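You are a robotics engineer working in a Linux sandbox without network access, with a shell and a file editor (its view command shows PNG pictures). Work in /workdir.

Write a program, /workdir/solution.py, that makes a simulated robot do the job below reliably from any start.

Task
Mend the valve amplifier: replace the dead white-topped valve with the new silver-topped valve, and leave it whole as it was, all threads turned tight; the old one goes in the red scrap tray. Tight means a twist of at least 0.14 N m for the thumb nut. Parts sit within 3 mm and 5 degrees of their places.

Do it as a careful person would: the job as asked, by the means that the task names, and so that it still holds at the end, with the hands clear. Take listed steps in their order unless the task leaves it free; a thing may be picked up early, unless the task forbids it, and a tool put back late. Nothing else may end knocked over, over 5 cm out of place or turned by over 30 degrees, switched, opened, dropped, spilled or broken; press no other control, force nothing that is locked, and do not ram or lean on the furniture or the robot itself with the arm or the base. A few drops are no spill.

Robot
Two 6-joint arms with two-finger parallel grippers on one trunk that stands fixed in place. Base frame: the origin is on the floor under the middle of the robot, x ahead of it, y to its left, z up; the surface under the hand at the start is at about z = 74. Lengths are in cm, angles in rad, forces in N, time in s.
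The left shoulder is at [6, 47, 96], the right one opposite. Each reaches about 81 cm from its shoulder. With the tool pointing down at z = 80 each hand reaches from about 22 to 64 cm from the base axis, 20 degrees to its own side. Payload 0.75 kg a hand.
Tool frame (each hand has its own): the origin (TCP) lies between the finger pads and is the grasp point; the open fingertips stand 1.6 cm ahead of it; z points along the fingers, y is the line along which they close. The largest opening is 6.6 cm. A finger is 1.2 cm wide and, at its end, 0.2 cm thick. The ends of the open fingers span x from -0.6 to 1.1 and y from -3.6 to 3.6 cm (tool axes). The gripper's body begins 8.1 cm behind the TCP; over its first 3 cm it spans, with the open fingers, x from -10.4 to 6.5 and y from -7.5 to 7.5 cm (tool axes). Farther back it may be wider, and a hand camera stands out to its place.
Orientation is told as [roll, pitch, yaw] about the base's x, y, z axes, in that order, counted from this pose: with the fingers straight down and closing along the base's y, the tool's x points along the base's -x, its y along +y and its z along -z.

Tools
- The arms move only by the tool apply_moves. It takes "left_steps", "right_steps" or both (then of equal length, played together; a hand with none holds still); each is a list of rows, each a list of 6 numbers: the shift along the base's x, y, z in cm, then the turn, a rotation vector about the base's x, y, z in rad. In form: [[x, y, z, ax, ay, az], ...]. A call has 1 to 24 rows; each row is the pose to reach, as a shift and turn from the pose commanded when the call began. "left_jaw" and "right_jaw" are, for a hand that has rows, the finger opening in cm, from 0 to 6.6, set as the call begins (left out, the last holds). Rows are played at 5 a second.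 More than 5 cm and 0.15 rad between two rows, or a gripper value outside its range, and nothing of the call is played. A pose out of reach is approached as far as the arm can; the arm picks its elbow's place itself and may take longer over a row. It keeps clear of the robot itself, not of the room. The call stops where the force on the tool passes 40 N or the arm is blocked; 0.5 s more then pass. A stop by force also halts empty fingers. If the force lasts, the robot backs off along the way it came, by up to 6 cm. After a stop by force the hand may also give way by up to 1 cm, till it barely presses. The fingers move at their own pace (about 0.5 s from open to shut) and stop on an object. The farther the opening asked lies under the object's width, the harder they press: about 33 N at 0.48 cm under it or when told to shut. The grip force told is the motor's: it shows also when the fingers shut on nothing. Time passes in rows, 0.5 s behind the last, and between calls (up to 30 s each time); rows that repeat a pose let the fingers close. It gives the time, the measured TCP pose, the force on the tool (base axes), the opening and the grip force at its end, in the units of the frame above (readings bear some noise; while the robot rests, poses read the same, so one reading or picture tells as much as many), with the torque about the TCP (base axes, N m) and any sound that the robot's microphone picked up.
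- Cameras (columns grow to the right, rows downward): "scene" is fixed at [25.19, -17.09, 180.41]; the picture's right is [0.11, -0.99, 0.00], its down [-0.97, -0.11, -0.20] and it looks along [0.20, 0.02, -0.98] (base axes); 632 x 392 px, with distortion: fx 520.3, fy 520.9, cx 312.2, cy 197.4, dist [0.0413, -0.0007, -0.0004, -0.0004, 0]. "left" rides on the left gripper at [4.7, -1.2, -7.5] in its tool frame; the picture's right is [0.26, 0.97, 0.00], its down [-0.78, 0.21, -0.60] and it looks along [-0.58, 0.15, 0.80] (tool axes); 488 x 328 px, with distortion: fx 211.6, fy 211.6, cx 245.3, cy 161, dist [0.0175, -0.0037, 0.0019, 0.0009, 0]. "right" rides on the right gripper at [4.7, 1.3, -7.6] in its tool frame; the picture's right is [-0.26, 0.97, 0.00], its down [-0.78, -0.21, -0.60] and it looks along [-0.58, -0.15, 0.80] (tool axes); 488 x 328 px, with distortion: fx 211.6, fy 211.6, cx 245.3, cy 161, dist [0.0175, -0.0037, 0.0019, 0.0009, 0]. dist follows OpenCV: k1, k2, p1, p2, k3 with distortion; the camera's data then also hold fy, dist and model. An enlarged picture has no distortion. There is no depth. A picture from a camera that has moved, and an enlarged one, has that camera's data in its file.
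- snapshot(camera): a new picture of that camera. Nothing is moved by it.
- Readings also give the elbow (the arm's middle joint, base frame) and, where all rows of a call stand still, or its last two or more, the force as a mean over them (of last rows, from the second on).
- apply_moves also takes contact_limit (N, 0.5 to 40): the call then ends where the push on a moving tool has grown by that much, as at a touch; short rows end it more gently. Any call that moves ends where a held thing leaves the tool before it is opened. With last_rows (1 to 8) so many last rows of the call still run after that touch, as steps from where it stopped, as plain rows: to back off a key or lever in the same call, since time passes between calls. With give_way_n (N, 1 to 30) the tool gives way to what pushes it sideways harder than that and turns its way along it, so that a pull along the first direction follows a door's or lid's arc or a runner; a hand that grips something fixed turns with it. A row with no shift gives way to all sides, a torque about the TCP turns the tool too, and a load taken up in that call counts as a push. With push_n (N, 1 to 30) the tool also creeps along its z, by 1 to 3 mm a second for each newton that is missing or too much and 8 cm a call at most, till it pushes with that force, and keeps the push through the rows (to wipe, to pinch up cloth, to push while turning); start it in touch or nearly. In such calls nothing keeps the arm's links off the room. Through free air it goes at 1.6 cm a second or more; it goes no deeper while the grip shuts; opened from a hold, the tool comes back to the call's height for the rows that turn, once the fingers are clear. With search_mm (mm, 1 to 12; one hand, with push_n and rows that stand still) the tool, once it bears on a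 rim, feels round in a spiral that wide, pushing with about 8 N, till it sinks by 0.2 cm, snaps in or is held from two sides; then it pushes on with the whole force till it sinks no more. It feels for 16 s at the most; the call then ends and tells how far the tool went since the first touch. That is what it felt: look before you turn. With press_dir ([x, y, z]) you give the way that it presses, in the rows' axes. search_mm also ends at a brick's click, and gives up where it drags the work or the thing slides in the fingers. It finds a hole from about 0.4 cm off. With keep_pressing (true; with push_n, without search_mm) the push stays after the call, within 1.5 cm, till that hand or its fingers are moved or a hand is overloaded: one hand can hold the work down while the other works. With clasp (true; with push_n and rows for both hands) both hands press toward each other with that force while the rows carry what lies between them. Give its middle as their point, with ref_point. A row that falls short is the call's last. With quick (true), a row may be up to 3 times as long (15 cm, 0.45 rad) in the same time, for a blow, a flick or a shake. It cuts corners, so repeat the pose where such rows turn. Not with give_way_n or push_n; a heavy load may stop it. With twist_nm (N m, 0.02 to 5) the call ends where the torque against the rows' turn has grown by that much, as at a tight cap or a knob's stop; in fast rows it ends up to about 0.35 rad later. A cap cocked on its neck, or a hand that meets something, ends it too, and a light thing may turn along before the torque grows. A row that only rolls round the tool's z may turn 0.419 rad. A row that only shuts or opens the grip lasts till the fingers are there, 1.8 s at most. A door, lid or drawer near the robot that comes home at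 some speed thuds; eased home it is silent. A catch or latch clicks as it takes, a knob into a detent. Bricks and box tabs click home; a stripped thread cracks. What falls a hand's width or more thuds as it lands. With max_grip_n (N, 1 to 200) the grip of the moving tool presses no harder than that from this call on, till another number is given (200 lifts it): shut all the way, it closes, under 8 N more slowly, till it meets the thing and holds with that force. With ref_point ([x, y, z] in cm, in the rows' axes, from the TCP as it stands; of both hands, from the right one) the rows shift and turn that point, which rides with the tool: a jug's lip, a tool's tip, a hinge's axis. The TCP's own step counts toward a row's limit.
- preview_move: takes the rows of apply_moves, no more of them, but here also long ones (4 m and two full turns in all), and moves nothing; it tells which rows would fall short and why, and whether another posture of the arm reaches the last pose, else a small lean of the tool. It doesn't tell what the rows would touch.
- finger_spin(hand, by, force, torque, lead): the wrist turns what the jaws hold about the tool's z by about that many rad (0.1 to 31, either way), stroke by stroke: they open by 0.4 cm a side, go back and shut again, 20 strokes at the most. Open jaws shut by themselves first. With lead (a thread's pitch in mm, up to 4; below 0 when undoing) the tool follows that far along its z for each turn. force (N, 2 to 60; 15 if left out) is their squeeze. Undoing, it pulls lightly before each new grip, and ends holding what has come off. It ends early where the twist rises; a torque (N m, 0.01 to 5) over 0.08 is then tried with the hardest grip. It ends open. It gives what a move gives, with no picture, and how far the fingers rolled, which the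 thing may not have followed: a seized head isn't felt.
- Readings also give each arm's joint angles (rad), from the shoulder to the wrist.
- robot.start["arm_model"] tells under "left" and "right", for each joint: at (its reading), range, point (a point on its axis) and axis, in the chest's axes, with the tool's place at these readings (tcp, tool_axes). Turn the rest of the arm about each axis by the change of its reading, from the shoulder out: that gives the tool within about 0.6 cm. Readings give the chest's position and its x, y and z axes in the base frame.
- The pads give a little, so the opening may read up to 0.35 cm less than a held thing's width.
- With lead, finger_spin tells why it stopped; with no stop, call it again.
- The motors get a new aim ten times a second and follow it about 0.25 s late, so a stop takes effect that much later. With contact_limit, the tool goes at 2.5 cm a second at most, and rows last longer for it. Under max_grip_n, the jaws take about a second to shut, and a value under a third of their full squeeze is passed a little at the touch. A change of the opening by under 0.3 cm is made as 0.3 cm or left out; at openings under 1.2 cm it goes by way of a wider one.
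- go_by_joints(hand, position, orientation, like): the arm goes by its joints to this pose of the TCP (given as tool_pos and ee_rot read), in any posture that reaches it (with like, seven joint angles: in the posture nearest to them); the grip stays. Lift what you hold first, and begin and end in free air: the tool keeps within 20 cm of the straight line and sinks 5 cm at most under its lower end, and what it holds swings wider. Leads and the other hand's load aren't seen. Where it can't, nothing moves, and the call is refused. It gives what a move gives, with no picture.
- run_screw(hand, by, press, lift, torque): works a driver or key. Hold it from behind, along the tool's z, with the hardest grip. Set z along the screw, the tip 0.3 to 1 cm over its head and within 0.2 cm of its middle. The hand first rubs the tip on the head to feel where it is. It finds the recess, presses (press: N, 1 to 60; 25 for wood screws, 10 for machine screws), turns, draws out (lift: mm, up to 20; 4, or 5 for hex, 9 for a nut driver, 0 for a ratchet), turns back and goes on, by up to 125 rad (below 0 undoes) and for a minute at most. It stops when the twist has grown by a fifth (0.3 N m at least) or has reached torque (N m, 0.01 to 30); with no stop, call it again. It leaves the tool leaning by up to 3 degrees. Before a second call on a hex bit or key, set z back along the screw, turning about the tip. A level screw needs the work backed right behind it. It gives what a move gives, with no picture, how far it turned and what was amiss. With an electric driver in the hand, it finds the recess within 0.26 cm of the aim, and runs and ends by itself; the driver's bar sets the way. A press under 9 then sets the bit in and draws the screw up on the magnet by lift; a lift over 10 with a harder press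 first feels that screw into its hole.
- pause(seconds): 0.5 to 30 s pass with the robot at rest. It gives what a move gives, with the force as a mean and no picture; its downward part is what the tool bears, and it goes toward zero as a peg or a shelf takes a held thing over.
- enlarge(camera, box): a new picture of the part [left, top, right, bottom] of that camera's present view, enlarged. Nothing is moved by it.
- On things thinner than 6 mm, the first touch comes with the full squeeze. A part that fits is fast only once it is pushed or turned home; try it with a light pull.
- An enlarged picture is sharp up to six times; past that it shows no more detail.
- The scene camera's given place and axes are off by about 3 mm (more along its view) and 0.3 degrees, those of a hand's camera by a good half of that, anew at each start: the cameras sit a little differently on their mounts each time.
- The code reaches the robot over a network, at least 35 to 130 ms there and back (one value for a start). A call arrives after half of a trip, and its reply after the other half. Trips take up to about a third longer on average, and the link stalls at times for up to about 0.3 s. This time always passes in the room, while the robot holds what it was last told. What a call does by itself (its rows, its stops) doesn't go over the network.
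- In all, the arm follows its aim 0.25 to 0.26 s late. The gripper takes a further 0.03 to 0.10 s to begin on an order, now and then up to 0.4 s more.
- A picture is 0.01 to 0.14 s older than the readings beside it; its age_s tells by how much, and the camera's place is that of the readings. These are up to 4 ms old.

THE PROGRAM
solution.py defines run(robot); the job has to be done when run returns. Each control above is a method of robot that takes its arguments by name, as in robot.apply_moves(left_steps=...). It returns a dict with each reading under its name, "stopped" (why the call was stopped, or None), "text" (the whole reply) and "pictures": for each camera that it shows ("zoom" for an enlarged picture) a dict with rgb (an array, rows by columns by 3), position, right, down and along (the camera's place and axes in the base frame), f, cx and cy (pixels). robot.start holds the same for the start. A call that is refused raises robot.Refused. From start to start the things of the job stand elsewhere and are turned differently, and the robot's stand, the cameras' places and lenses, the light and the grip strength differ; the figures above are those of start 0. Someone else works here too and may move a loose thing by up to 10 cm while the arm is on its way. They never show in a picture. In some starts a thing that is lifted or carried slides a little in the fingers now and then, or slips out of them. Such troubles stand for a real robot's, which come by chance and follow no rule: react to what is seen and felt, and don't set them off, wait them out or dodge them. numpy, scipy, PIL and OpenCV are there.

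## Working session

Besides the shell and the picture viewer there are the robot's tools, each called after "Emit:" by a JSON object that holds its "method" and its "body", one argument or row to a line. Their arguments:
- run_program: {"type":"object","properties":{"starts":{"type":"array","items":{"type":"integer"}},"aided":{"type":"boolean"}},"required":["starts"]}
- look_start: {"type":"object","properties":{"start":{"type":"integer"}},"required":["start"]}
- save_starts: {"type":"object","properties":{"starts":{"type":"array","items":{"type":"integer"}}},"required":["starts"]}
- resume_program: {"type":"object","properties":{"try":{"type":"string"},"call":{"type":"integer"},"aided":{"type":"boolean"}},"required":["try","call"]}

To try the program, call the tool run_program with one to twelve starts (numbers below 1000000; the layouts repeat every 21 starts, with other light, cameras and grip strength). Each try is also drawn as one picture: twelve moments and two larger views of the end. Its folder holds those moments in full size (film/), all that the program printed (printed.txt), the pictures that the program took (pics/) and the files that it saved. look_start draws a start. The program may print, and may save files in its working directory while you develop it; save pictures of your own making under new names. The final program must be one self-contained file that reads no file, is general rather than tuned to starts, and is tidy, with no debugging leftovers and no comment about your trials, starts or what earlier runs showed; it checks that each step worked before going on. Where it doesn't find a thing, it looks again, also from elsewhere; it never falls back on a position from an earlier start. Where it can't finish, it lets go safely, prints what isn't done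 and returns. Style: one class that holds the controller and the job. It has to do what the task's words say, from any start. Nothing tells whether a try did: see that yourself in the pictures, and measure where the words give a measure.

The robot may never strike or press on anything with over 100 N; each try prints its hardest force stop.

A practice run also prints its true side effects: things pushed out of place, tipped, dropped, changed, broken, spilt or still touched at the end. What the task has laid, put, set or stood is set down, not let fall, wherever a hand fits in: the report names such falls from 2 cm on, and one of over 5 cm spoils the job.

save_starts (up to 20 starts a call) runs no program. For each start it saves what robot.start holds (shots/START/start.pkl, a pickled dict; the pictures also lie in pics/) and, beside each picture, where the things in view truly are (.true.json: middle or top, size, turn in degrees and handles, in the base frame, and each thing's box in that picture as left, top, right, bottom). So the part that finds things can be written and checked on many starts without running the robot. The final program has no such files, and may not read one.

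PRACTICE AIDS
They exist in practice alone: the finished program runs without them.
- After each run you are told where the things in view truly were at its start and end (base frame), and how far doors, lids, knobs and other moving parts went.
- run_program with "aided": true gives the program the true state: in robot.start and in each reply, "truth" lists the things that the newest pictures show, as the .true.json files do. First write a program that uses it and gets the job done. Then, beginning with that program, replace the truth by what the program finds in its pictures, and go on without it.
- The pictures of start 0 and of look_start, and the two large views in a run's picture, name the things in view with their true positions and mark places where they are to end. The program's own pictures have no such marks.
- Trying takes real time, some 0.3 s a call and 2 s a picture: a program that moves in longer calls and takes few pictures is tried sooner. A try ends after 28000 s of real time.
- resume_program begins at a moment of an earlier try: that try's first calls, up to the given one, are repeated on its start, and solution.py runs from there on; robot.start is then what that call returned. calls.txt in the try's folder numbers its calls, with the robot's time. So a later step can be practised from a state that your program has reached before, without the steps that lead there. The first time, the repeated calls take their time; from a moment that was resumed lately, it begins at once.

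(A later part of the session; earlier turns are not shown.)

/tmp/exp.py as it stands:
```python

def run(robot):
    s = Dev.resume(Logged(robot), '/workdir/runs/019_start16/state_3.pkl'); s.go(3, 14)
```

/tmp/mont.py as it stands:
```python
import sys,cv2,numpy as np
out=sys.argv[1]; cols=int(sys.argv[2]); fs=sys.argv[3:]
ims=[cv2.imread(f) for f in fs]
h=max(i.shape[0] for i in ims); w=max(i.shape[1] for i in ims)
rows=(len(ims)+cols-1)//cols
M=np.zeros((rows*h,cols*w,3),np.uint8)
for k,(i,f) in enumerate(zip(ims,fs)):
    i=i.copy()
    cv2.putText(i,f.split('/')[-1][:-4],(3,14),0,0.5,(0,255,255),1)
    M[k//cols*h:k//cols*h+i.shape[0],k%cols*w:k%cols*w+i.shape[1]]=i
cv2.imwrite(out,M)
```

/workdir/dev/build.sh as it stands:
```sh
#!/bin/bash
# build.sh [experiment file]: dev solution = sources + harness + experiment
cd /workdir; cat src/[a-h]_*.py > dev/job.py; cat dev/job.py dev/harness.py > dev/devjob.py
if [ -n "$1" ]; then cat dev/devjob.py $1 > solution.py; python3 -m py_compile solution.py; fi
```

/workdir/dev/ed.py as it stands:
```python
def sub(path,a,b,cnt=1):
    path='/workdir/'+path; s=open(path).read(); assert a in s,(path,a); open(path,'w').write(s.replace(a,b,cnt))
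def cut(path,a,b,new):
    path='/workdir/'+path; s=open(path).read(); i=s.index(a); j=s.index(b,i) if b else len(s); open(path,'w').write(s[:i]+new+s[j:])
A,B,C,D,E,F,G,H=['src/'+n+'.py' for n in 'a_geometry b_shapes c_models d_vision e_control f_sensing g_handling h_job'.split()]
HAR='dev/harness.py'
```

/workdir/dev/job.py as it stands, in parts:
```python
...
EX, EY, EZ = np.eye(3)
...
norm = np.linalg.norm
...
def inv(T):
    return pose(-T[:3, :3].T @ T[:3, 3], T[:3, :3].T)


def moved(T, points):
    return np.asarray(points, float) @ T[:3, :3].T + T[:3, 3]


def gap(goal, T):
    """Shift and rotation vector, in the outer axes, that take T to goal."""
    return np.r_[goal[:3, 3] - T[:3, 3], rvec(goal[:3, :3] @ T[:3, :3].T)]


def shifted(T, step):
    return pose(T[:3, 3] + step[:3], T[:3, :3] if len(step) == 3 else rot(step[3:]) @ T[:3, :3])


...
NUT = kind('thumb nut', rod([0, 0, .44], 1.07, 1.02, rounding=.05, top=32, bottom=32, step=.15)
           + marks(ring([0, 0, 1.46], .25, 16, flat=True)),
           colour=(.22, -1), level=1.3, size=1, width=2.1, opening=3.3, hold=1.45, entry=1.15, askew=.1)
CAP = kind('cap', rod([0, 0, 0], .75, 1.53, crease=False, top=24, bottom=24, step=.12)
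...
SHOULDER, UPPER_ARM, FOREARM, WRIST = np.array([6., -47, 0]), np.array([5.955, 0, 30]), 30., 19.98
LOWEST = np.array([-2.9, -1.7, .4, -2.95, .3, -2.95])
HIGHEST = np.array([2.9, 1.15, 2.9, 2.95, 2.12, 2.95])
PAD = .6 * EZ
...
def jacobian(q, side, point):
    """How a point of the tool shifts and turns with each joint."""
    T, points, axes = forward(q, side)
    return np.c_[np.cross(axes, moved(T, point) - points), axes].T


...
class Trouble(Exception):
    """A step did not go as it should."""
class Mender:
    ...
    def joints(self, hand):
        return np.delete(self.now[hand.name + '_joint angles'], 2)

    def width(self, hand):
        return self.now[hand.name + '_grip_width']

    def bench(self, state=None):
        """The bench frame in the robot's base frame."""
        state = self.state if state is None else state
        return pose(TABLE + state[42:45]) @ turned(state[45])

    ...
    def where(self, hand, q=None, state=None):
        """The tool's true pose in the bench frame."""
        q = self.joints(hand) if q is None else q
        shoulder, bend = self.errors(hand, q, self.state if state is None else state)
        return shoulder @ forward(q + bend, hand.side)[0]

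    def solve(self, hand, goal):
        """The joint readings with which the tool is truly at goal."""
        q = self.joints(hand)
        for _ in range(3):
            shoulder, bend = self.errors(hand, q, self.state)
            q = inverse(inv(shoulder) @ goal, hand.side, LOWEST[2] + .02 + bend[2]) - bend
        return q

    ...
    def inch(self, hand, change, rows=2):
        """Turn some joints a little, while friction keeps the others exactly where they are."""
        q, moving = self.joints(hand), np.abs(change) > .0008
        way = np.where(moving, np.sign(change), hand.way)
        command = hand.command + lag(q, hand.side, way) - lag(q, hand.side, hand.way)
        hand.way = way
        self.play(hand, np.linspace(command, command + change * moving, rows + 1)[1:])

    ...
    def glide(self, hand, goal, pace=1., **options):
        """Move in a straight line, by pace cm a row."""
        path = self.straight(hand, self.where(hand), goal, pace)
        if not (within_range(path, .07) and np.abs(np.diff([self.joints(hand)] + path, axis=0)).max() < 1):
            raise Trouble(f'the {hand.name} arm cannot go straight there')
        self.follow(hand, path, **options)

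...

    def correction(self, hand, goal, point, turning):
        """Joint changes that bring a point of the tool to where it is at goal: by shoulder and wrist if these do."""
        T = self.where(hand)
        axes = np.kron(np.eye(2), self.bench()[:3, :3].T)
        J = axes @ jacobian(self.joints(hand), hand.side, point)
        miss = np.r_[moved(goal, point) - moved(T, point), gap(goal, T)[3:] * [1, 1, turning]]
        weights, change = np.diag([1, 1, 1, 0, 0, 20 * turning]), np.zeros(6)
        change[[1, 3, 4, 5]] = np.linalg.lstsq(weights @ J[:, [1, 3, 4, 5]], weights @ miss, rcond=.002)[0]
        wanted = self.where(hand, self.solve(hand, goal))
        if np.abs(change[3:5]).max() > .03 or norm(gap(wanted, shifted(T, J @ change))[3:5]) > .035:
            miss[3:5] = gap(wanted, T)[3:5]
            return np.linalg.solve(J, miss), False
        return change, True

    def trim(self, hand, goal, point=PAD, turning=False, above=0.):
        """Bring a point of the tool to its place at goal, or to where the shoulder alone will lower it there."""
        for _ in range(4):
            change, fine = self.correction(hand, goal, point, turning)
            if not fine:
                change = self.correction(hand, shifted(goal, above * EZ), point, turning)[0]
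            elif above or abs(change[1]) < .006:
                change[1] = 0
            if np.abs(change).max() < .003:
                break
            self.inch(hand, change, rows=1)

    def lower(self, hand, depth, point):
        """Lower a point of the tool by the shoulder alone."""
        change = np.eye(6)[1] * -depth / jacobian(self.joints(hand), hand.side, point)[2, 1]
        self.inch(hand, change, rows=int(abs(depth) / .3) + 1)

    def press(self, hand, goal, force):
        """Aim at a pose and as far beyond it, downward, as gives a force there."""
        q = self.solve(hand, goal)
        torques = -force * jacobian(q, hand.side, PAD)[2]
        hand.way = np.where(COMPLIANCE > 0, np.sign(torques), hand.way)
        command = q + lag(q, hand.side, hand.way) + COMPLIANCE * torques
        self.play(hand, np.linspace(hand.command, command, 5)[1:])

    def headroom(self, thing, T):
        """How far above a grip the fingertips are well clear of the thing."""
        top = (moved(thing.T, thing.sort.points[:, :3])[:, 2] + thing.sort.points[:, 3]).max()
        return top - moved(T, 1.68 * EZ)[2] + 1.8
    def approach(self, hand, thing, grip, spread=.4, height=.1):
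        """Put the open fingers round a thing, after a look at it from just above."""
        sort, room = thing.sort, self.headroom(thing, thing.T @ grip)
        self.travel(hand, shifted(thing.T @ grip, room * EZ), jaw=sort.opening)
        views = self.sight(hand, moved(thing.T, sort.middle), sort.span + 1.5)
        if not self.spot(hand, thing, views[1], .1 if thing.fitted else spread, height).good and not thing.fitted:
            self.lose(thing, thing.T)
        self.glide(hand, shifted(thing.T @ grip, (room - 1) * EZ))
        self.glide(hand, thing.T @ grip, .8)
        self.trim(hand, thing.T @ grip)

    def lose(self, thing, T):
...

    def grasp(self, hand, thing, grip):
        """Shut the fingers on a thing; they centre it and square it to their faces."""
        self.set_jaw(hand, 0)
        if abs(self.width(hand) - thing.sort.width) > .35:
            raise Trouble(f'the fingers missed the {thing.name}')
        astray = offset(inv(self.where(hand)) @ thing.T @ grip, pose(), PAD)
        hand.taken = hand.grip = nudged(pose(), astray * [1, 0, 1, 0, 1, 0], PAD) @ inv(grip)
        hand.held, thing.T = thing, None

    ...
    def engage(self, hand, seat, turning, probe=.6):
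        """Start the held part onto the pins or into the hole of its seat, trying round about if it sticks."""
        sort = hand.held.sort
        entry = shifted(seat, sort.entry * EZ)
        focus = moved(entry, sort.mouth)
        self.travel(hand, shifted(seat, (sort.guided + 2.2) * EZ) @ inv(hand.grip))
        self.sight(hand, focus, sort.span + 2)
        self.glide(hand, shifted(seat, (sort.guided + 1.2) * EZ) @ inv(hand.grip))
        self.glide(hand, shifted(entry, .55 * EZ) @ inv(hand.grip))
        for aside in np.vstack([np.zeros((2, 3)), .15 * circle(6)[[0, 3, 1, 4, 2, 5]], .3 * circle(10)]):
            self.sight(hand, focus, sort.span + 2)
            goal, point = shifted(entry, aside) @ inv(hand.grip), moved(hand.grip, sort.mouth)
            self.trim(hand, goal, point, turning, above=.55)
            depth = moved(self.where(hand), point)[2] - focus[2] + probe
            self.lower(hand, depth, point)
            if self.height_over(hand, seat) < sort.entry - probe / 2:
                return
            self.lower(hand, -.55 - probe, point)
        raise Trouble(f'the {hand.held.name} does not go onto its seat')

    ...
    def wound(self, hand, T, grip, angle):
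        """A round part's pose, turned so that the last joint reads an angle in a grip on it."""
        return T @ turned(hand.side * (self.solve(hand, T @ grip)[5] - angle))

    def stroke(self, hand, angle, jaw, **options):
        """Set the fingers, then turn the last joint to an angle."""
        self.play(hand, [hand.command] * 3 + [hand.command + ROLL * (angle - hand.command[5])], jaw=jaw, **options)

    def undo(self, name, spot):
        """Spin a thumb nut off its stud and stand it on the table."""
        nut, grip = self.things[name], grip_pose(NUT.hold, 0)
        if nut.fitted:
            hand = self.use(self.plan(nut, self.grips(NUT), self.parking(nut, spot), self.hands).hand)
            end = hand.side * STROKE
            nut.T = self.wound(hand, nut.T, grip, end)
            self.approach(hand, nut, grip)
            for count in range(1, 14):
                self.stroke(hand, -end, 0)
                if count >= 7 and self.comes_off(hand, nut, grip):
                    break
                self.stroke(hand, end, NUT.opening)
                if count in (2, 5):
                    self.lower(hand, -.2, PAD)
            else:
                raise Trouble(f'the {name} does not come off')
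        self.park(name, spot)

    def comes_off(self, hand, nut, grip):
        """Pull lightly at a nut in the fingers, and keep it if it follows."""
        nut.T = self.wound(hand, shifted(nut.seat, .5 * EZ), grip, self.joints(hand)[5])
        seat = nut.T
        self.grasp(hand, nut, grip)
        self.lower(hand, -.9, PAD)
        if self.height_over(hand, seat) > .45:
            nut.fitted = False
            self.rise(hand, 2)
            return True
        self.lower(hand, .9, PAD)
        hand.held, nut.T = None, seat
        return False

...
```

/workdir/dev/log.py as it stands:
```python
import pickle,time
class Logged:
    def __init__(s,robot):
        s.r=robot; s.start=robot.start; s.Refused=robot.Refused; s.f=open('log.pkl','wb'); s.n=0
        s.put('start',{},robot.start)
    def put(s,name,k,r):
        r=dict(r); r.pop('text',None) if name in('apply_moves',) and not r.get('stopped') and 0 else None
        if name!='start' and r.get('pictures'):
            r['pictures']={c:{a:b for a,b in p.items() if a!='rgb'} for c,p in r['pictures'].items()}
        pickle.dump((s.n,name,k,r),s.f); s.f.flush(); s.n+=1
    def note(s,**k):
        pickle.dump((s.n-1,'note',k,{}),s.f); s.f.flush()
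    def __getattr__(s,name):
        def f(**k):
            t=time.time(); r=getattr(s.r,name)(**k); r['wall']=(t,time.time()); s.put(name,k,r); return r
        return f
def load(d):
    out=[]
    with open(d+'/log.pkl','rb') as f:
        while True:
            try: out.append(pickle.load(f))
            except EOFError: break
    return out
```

Emit:
{"method": "resume_program", "body": {
  "try": "019_start16",
  "call": 98
}}

```text
start 16: the program crashed; ended at 402 s after 87 calls; force stops 0; side effects: amp cage is still touched; amp nut0 is still touched; picture: runs/021_start16/film.png
truly, at the start (base frame, cm): valve cage middle [45.7, -5.0, 82.6], turned -90.0 degrees; silver-topped valve middle [45.7, -2.6, 81.1], turned -90.0 degrees; silver-topped valve middle [37.1, -33.7, 75.5], turned -41.0 degrees; thumb nut middle [45.7, 2.8, 88.2], turned -90.0 degrees; thumb nut middle [45.7, -12.8, 88.2], turned -90.0 degrees; dead white-topped valve middle [45.7, -7.4, 81.1], turned -90.0 degrees; amp scrap top [46.0, 18.2, 74.4], turned -90.0 degrees; amplifier chassis middle [48.0, -5.0, 81.3], turned -90.0 degrees; red scrap tray middle [46.0, 18.2, 75.4], turned -90.0 degrees
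truly, at the end (base frame, cm): valve cage middle [45.7, -4.9, 82.6], turned -91.0 degrees; silver-topped valve middle [45.5, -27.1, 79.1], turned -62.0 degrees; thumb nut middle [45.7, 2.8, 88.7], turned -172.0 degrees; thumb nut middle [33.5, -26.1, 74.7], turned -137.0 degrees; amplifier chassis middle [47.9, -5.0, 81.3], turned -90.0 degrees; red scrap tray middle [46.0, 18.2, 75.4], turned -90.0 degrees; amplifier leaflet middle [73.5, -18.2, 87.3], turned -100.0 degrees
Trouble: the fingers missed the left nut
Trouble: the fingers missed the left nut
Trouble: the left arm was stopped (stopped in row 6 (left hand): the held thing left the tool; the commanded pose is now the measured one)
Trouble: the left arm was stopped (stopped in row 17 (left hand): the held thing left the tool; the commanded pose is now the measured one)
Traceback (most recent call last):
  File "solution.py", line 1402, in run
    s = Dev.resume(Logged(robot), '/workdir/runs/019_start16/state_3.pkl'); s.go(3, 14)
                                                                            ~~~~^^^^^^^
  File "solution.py", line 1388, in go
    self.say(f'==== {k} {label}'); self.attempt(step, *a); self.save(str(k + 1))
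                                   ~~~~~~~~~~~~^^^^^^^^^^
  File "solution.py", line 1272, in attempt
    return step(*arguments)
  File "solution.py", line 1204, in undo
    self.stroke(hand, -end, 0)
    ~~~~~~~~~~~^^^^^^^^^^^^^^^
  File "solution.py", line 1193, in stroke
    self.play(hand, [hand.command] * 3 + [hand.command + ROLL * (angle - hand.command[5])], jaw=jaw, **options)
    ~~~~~~~~~^^^^^^^^^^^^^^^^^^^^^^^^^^^^^^^^^^^^^^^^^^^^^^^^^^^^^^^^^^^^^^^^^^^^^^^^^^^^^^^^^^^^^^^^^^^^^^^^^^
  File "solution.py", line 729, in play
    raise Trouble(f'the {hand.name} arm was stopped ({self.now["stopped"] or "out of reach"})')
<run_path>.Trouble: the left arm was stopped (stopped in row 17 (left hand): the held thing left the tool; the commanded pose is now the measured one)
```

```bash
cd /workdir; cat runs/021_start16/log.txt
```

```text
[167s c98] ==== 3 undo the left nut
[167s c98] plan left nut 5.25 0.2s left [0.83 1.04 0.42 0.04 1.64 0.04] -> [-12.  16.   0.] [ 0.9   0.65  1.66  0.04  0.8  -0.67]
  v29 locate l 0.79 n316 far 0.9 [-0.18 -0.04 -0.26] [0.5 0.2 0.4] 
  v30 spot left nut 0.54 n70 [ 0.03  7.8  13.58] by [ 0.03 -0.    0.08] [ 0.  -0.1 -0. ] 
  trim [ 0.06 -0.09 -0.17] -> [ 0.06 -0.09 -0.46] [-0.7 -0.5  0.3] 4 calls
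[249s c126] grasp left nut 0.0 [-7.8  8.1 -2.9]
[249s c126] RECOVER <run_path>.Trouble: the fingers missed the left nut
[249s c126] plan left nut 4.92 0.1s left [ 0.83  1.03  0.42  0.05  1.64 -0.27] -> [-12.  16.   0.] [ 0.9   0.65  1.67  0.05  0.8  -0.68]
  v31 locate l 0.72 n321 far 3.2 [-0.14  0.01 -0.07] [-0.  -0.5  0.6] 
  v32 spot left nut 0.59 n69 [-0.    7.79 14.01] by [-0.   -0.01  0.01] [ 0.1  0.2 -0. ] 
  trim [-0.07  0.03 -0.54] -> [-0.03  0.09  0.94] [-2.1 -1.6  0.2] 4 calls
[328s c153] grasp left nut 0.0 [-4.   4.4 -4.3]
[328s c153] RECOVER <run_path>.Trouble: the fingers missed the left nut
[328s c153] plan left nut 5.16 0.1s left [ 0.82  1.03  0.42  0.05  1.64 -0.26] -> [-12.  16.   0.] [ 0.9   0.66  1.65  0.05  0.81 -0.69]
  v33 locate l 0.73 n325 far 1.4 [-0.    0.01 -0.13] [ 0.2 -0.2  0.5] 
  v34 spot left nut 0.59 n69 [-0.06  7.79 13.86] by [-0.06 -0.01 -0.14] [ 0.2  0.2 -0. ] 
  trim [-0.09  0.06 -0.55] -> [-0.08  0.19 -0.51] [-0.9 -1.1 -0. ] 4 calls
     STOPPED: stopped in row 6 (left hand): the held thing left the tool; the commanded pose is now the measured one ['time: 386.0', "left joints allow a turn about the tool's z of: [1.047, -4.887]", 'stopped in row 6 (left hand): the held thing left the tool; the commanded pose is now the measured one']
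[386s c174] RECOVER <run_path>.Trouble: the left arm was stopped (stopped in row 6 (left hand): the held thing left the tool; the commanded pose is now the measured one)
[386s c174] plan left nut 5.35 0.1s left [0.82 1.03 0.42 0.05 1.64 0.26] -> [-12.  16.   0.] [ 0.89  0.66  1.65  0.05  0.82 -0.69]
  v35 locate l 0.73 n322 far 2.9 [ 0.07 -0.04 -0.1 ] [0.4 0.2 0. ] 
  v36 spot left nut 0.54 n70 [-0.09  7.77 13.98] by [-0.03 -0.01  0.12] [ 0.1 -0.  -0. ] 
  trim [ 0.09 -0.15  0.19] -> [ 0.1   0.05 -0.65] [-0.9 -1.2 -0.2] 4 calls
     STOPPED: stopped in row 17 (left hand): the held thing left the tool; the commanded pose is now the measured one ['time: 401.6', "left joints allow a turn about the tool's z of: [5.411, -0.524]", 'stopped in row 17 (left hand): the held thing left the tool; the commanded pose is now the measured one']
[402s c185] RECOVER <run_path>.Trouble: the left arm was stopped (stopped in row 17 (left hand): the held thing left the tool; the commanded pose is now the measured one)
```

```bash
cd /workdir; python3 - <<'E'
import sys; sys.path.insert(0,'dev')
from log import load
from job import *
np.set_printoptions(precision=3, suppress=True, linewidth=200)
for n,name,k,r in load('/workdir/runs/021_start16'):
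    if name=='apply_moves' and 'left_steps' in k and n<=30:
        print(n,len(k['left_steps']),k.get('left_jaw'),np.delete(r['left_joint angles'],2),r['left_tool_pos'],r['left_contact_force'],r['left_grip_width'],r['left_gripper_force'],r['left_torque'][2])
E
python3 /tmp/mont.py /tmp/m.png 2 runs/021_start16/d029.jpg runs/021_start16/p030.jpg runs/021_start16/d031.jpg runs/021_start16/p032.jpg
```

```text
2 24 3.3 [ 0.564  0.223  1.279  0.042  1.581 -1.374] [42.34, 23.05, 106.04] [-9.2, 5.4, -4.5] 3.3 0.0 0.05
3 24 3.3 [ 0.812  0.908  0.511  0.044  1.641 -2.766] [45.73, 3.95, 94.39] [-13.3, 13.4, -2.7] 3.3 0.1 0.02
4 2 3.3 [ 0.831  0.981  0.415  0.042  1.663 -2.878] [45.43, 2.54, 93.06] [-11.2, 13.8, -2.9] 3.3 0.1 0.02
7 1 None [ 0.827  0.988  0.45   0.044  1.63  -2.892] [45.65, 2.6, 91.67] [1.1, -2.0, 0.0] 3.3 0.0 0.03
8 3 None [ 0.826  1.044  0.407  0.047  1.641 -2.889] [45.74, 2.46, 89.58] [-11.8, 12.4, -1.6] 3.3 0.1 0.02
9 1 None [ 0.826  1.038  0.421  0.047  1.644 -2.889] [45.61, 2.66, 89.53] [-12.4, 11.8, -2.0] 3.3 0.0 0.04
10 1 None [ 0.826  1.054  0.393  0.047  1.648 -2.89 ] [45.78, 2.46, 89.38] [10.1, -12.4, 6.9] 3.3 0.0 0.01
11 1 None [ 0.826  1.044  0.407  0.045  1.655 -2.89 ] [45.6, 2.7, 89.58] [-11.2, 12.6, -2.3] 3.3 0.1 0.04
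12 1 None [ 0.826  1.051  0.403  0.047  1.642 -2.885] [45.79, 2.47, 89.35] [-2.8, 2.5, 2.4] 3.3 0.1 0.02
13 18 0 [0.826 1.031 0.435 0.049 1.621 2.873] [45.75, 2.47, 89.48] [-5.4, 5.5, 0.1] 2.08 32.4 0.01
14 18 3.3 [ 0.826  1.045  0.41   0.045  1.637 -2.869] [45.78, 2.49, 89.36] [10.2, -11.7, 6.6] 3.28 0.6 0.01
15 18 0 [0.827 1.035 0.431 0.047 1.625 2.869] [45.75, 2.47, 89.44] [-12.0, 13.7, 0.3] 2.06 33.3 -0.03
16 18 3.3 [ 0.82   1.038  0.426  0.047  1.627 -2.869] [46.03, 2.68, 89.38] [8.4, -8.7, 6.0] 3.26 0.0 -0.01
17 1 None [ 0.822  1.026  0.386  0.047  1.655 -2.88 ] [46.09, 2.53, 91.29] [-4.5, 5.7, -2.7] 3.26 0.0 -0.03
18 18 0 [0.822 1.011 0.429 0.045 1.625 2.875] [46.07, 2.55, 90.94] [12.2, -12.2, 2.8] 0.0 26.1 0.02
19 18 3.3 [ 0.822  1.012  0.412  0.047  1.637 -2.876] [46.08, 2.52, 91.29] [1.1, -0.9, -0.3] 3.3 0.1 0.01
20 18 0 [0.822 1.011 0.428 0.047 1.627 2.875] [46.04, 2.54, 90.95] [-0.5, 0.2, -3.3] 0.0 25.5 0.0
21 18 3.3 [ 0.822  1.009  0.407  0.049  1.641 -2.875] [46.07, 2.48, 91.76] [-0.6, 1.3, 0.3] 3.3 0.0 -0.04
22 18 0 [0.822 1.018 0.407 0.045 1.641 2.876] [46.04, 2.48, 91.23] [8.8, -10.4, 1.4] 0.0 26.1 -0.04
23 18 3.3 [ 0.822  1.007  0.401  0.049  1.644 -2.873] [46.07, 2.43, 91.95] [-10.2, 11.5, -1.7] 3.3 0.1 -0.01
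24 1 None [ 0.822  1.019  0.424  0.049  1.628 -2.882] [45.97, 2.51, 90.6] [15.6, -16.7, 2.0] 3.3 0.1 -0.04
25 18 0 [0.829 1.021 0.417 0.044 1.634 2.871] [45.81, 2.32, 90.74] [14.9, -16.7, -0.1] 2.06 32.9 -0.01
26 18 3.3 [ 0.826  1.016  0.41   0.047  1.635 -2.875] [45.95, 2.39, 91.15] [9.8, -11.4, -0.1] 3.26 0.0 -0.03
27 18 0 [0.82  1.007 0.414 0.051 1.635 2.869] [46.08, 2.52, 91.59] [-6.2, 7.8, -2.3] 0.0 26.1 0.02
28 2 0 [0.82  1.007 0.41  0.051 1.639 2.871] [46.07, 2.51, 91.69] [-7.8, 8.1, -2.9] 0.0 25.7 0.01
29 24 3.3 [0.824 0.948 0.419 0.045 1.658 0.236] [45.81, 2.72, 94.97] [-5.3, 6.6, -2.2] 3.3 0.1 0.04
30 24 3.3 [ 0.826  0.946  0.426  0.044  1.66  -2.639] [45.62, 2.72, 94.84] [11.6, -13.0, 2.3] 3.3 0.0 0.0
```

View /tmp/m.png

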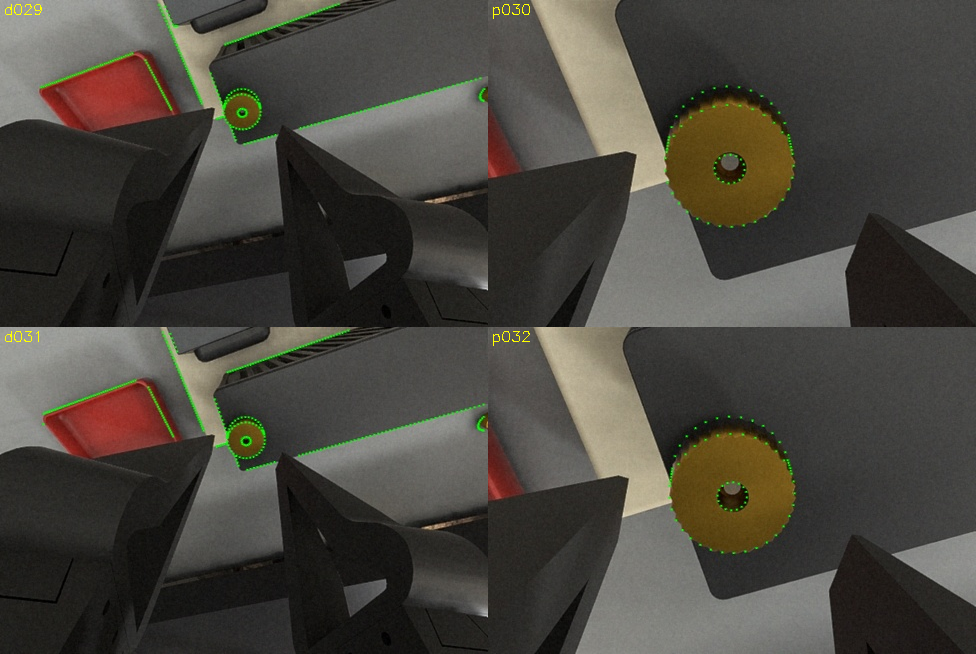

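```bash
cd /workdir; python3 - <<'E'
import sys; sys.path.insert(0,'dev')
from ed import *
sub(C,"LOWEST = np.array([-2.9, -1.7, .4,","LOWEST = np.array([-2.9, -1.7, .6,")
sub(C,"opening=3.3, hold=1.45, entry=1.15, askew=.1)","opening=3.3, hold=1.65, entry=1.15, askew=.15)")
cut(G,"    def correction(","    def lower(",'''    def trim(self, hand, goal, point=PAD, turning=False, above=0.):
        """Bring a point of the tool to its place at goal, or to where the shoulder alone will lower it there.

        The wrist makes small corrections; for a large one, or one in height, the arm comes down anew.
        """
        weights, bias, free = np.diag([1, 1, 1, 0, 0, 20 * turning]), 0, [1, 3, 4, 5]
        for tries_left in range(6, -1, -1):
            T, change = self.where(hand), np.zeros(6)
            J = np.kron(np.eye(2), self.bench()[:3, :3].T) @ jacobian(self.joints(hand), hand.side, point)
            miss = np.r_[moved(goal, point) - moved(T, point), gap(goal, T)[3:]]
            change[free] = np.linalg.lstsq(weights @ J[:, free], weights @ miss, rcond=.002)[0]
            leaning = norm(gap(self.where(hand, self.solve(hand, goal)), shifted(T, J @ change))[3:5])
            change[1], low = 0, miss[2] + above
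            coarse = abs(low) > .3 or np.abs(change[3:5]).max() > .03 or leaning > .04
            if not tries_left or not coarse and np.abs(change).max() < .003:
                break
            if coarse and tries_left > 2:
                bias = np.clip(bias + .6 * low, -.6, .6)
                aim = shifted(goal, (above + bias) * EZ)
                aim = shifted(aim, (moved(goal, point) - moved(self.where(hand, self.solve(hand, goal)), point)))
                self.glide(hand, shifted(aim, 1.2 * EZ))
                self.glide(hand, aim, .5)
            else:
                self.inch(hand, np.clip(change, -.03, .03), rows=1)
        if norm(miss[:3] + above * EZ) > .7 + above / 2:
            raise Trouble(f'the {hand.name} hand does not get to its place')

''')
sub(G,"        self.trim(hand, thing.T @ grip)\n","        self.trim(hand, thing.T @ grip, moved(inv(grip), min(sort.hold, sort.level) * EZ) if sort is NUT else PAD)\n")
cut(H,"            for count in range(1, 14):","            else:\n                raise Trouble(f'the {name} does not come off')",'''            for count in range(1, 14):
                self.stroke(hand, -end, 0)
                self.check_grip(hand, nut)
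                nut.T = self.wound(hand, shifted(nut.seat, min(.5, .07 * count) * EZ), grip, -end)
                if count >= 9 and self.comes_off(hand, nut, grip):
                    break
                self.stroke(hand, end, NUT.opening)
                self.trim(hand, self.wound(hand, nut.T, grip, end) @ grip, moved(inv(grip), NUT.middle), within=.008)
''')
sub(G,"turning=False, above=0.):\n        \"\"\"Bring","turning=False, above=0., within=.003):\n        \"\"\"Bring")
sub(G,"np.abs(change).max() < .003:","np.abs(change).max() < within:")
sub(G,"moved(inv(grip), min(sort.hold, sort.level) * EZ) if sort is NUT else PAD)","moved(inv(grip), NUT.middle) if sort is NUT else PAD)")
cut(H,"        nut.T = self.wound(hand, shifted(nut.seat, .5 * EZ), grip, self.joints(hand)[5])\n","        seat = nut.T","")
sub(G,'''        if abs(self.width(hand) - thing.sort.width) > .35:
            raise Trouble(f'the fingers missed the {thing.name}')
''','''        self.check_grip(hand, thing)
''')
sub(G,'''    def grasp(self''','''    def check_grip(self, hand, thing):
        if abs(self.width(hand) - thing.sort.width) > .35:
            raise Trouble(f'the fingers do not hold the {thing.name}')

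    def grasp(self''')
sub(G,'''            self.lower(hand, -.55 - probe, point)
''','''            self.glide(hand, shifted(entry, 1.7 * EZ) @ inv(hand.grip))
            self.glide(hand, shifted(entry, .55 * EZ) @ inv(hand.grip), .5)
''')
E
dev/build.sh /tmp/exp.py
```

```text
(no output)
```

Emit:
{"method": "resume_program", "body": {
  "try": "019_start16",
  "call": 98
}}

```text
start 16: the program crashed; ended at 1254 s after 1033 calls; force stops 0; side effects: amp valve1 is still touched; picture: runs/022_start16/film.png
truly, at the start (base frame, cm): valve cage middle [45.7, -5.0, 82.6], turned -90.0 degrees; silver-topped valve middle [45.7, -2.6, 81.1], turned -90.0 degrees; silver-topped valve middle [37.1, -33.7, 75.5], turned -41.0 degrees; thumb nut middle [45.7, 2.8, 88.2], turned -90.0 degrees; thumb nut middle [45.7, -12.8, 88.2], turned -90.0 degrees; dead white-topped valve middle [45.7, -7.4, 81.1], turned -90.0 degrees; amp scrap top [46.0, 18.2, 74.4], turned -90.0 degrees; amplifier chassis middle [48.0, -5.0, 81.3], turned -90.0 degrees; red scrap tray middle [46.0, 18.2, 75.4], turned -90.0 degrees
truly, at the end (base frame, cm): valve retainer middle [33.2, -38.0, 74.2], turned -90.0 degrees; valve cage middle [28.3, -3.0, 78.9], turned -90.0 degrees; silver-topped valve middle [45.7, -2.6, 81.1], turned -90.0 degrees; silver-topped valve middle [45.9, -7.1, 83.6], turned -15.0 degrees; push-on cap middle [28.3, -28.3, 74.8], turned 45.0 degrees; push-on cap middle [28.3, -23.3, 74.8], turned -136.0 degrees; thumb nut middle [33.8, 11.1, 74.7], turned -142.0 degrees; thumb nut middle [33.5, -26.1, 74.7], turned -137.0 degrees; dead white-topped valve middle [46.0, 18.3, 75.9], turned 0.0 degrees; amp scrap top [46.0,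 18.2, 74.4], turned -90.0 degrees; amplifier chassis middle [47.9, -5.0, 81.3], turned -90.0 degrees; red scrap tray middle [46.0, 18.2, 75.4], turned -90.0 degrees; amplifier leaflet middle [73.5, -18.2, 87.3], turned -100.0 degrees; pickup cover middle [51.5, 51.5, 74.9], turned -90.0 degrees; cream coil middle [47.5, 64.0, 74.6], turned -86.0 degrees
Trouble: the right arm was stopped (out of reach)
Trouble: the new valve does not go onto its seat
Trouble: the new valve does not go onto its seat
Trouble: the new valve does not go onto its seat
Trouble: the new valve does not go onto its seat
Traceback (most recent call last):
  File "solution.py", line 1407, in run
    s = Dev.resume(Logged(robot), '/workdir/runs/019_start16/state_3.pkl'); s.go(3, 14)
                                                                            ~~~~^^^^^^^
  File "solution.py", line 1393, in go
    self.say(f'==== {k} {label}'); self.attempt(step, *a); self.save(str(k + 1))
                                   ~~~~~~~~~~~~^^^^^^^^^^
  File "solution.py", line 1277, in attempt
    return step(*arguments)
  File "solution.py", line 1263, in refit
    self.engage(hand, seat, thing.sort.folds > 0)
    ~~~~~~~~~~~^^^^^^^^^^^^^^^^^^^^^^^^^^^^^^^^^^
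  File "solution.py", line 1142, in engage
    raise Trouble(f'the {hand.held.name} does not go onto its seat')
<run_path>.Trouble: the new valve does not go onto its seat
```

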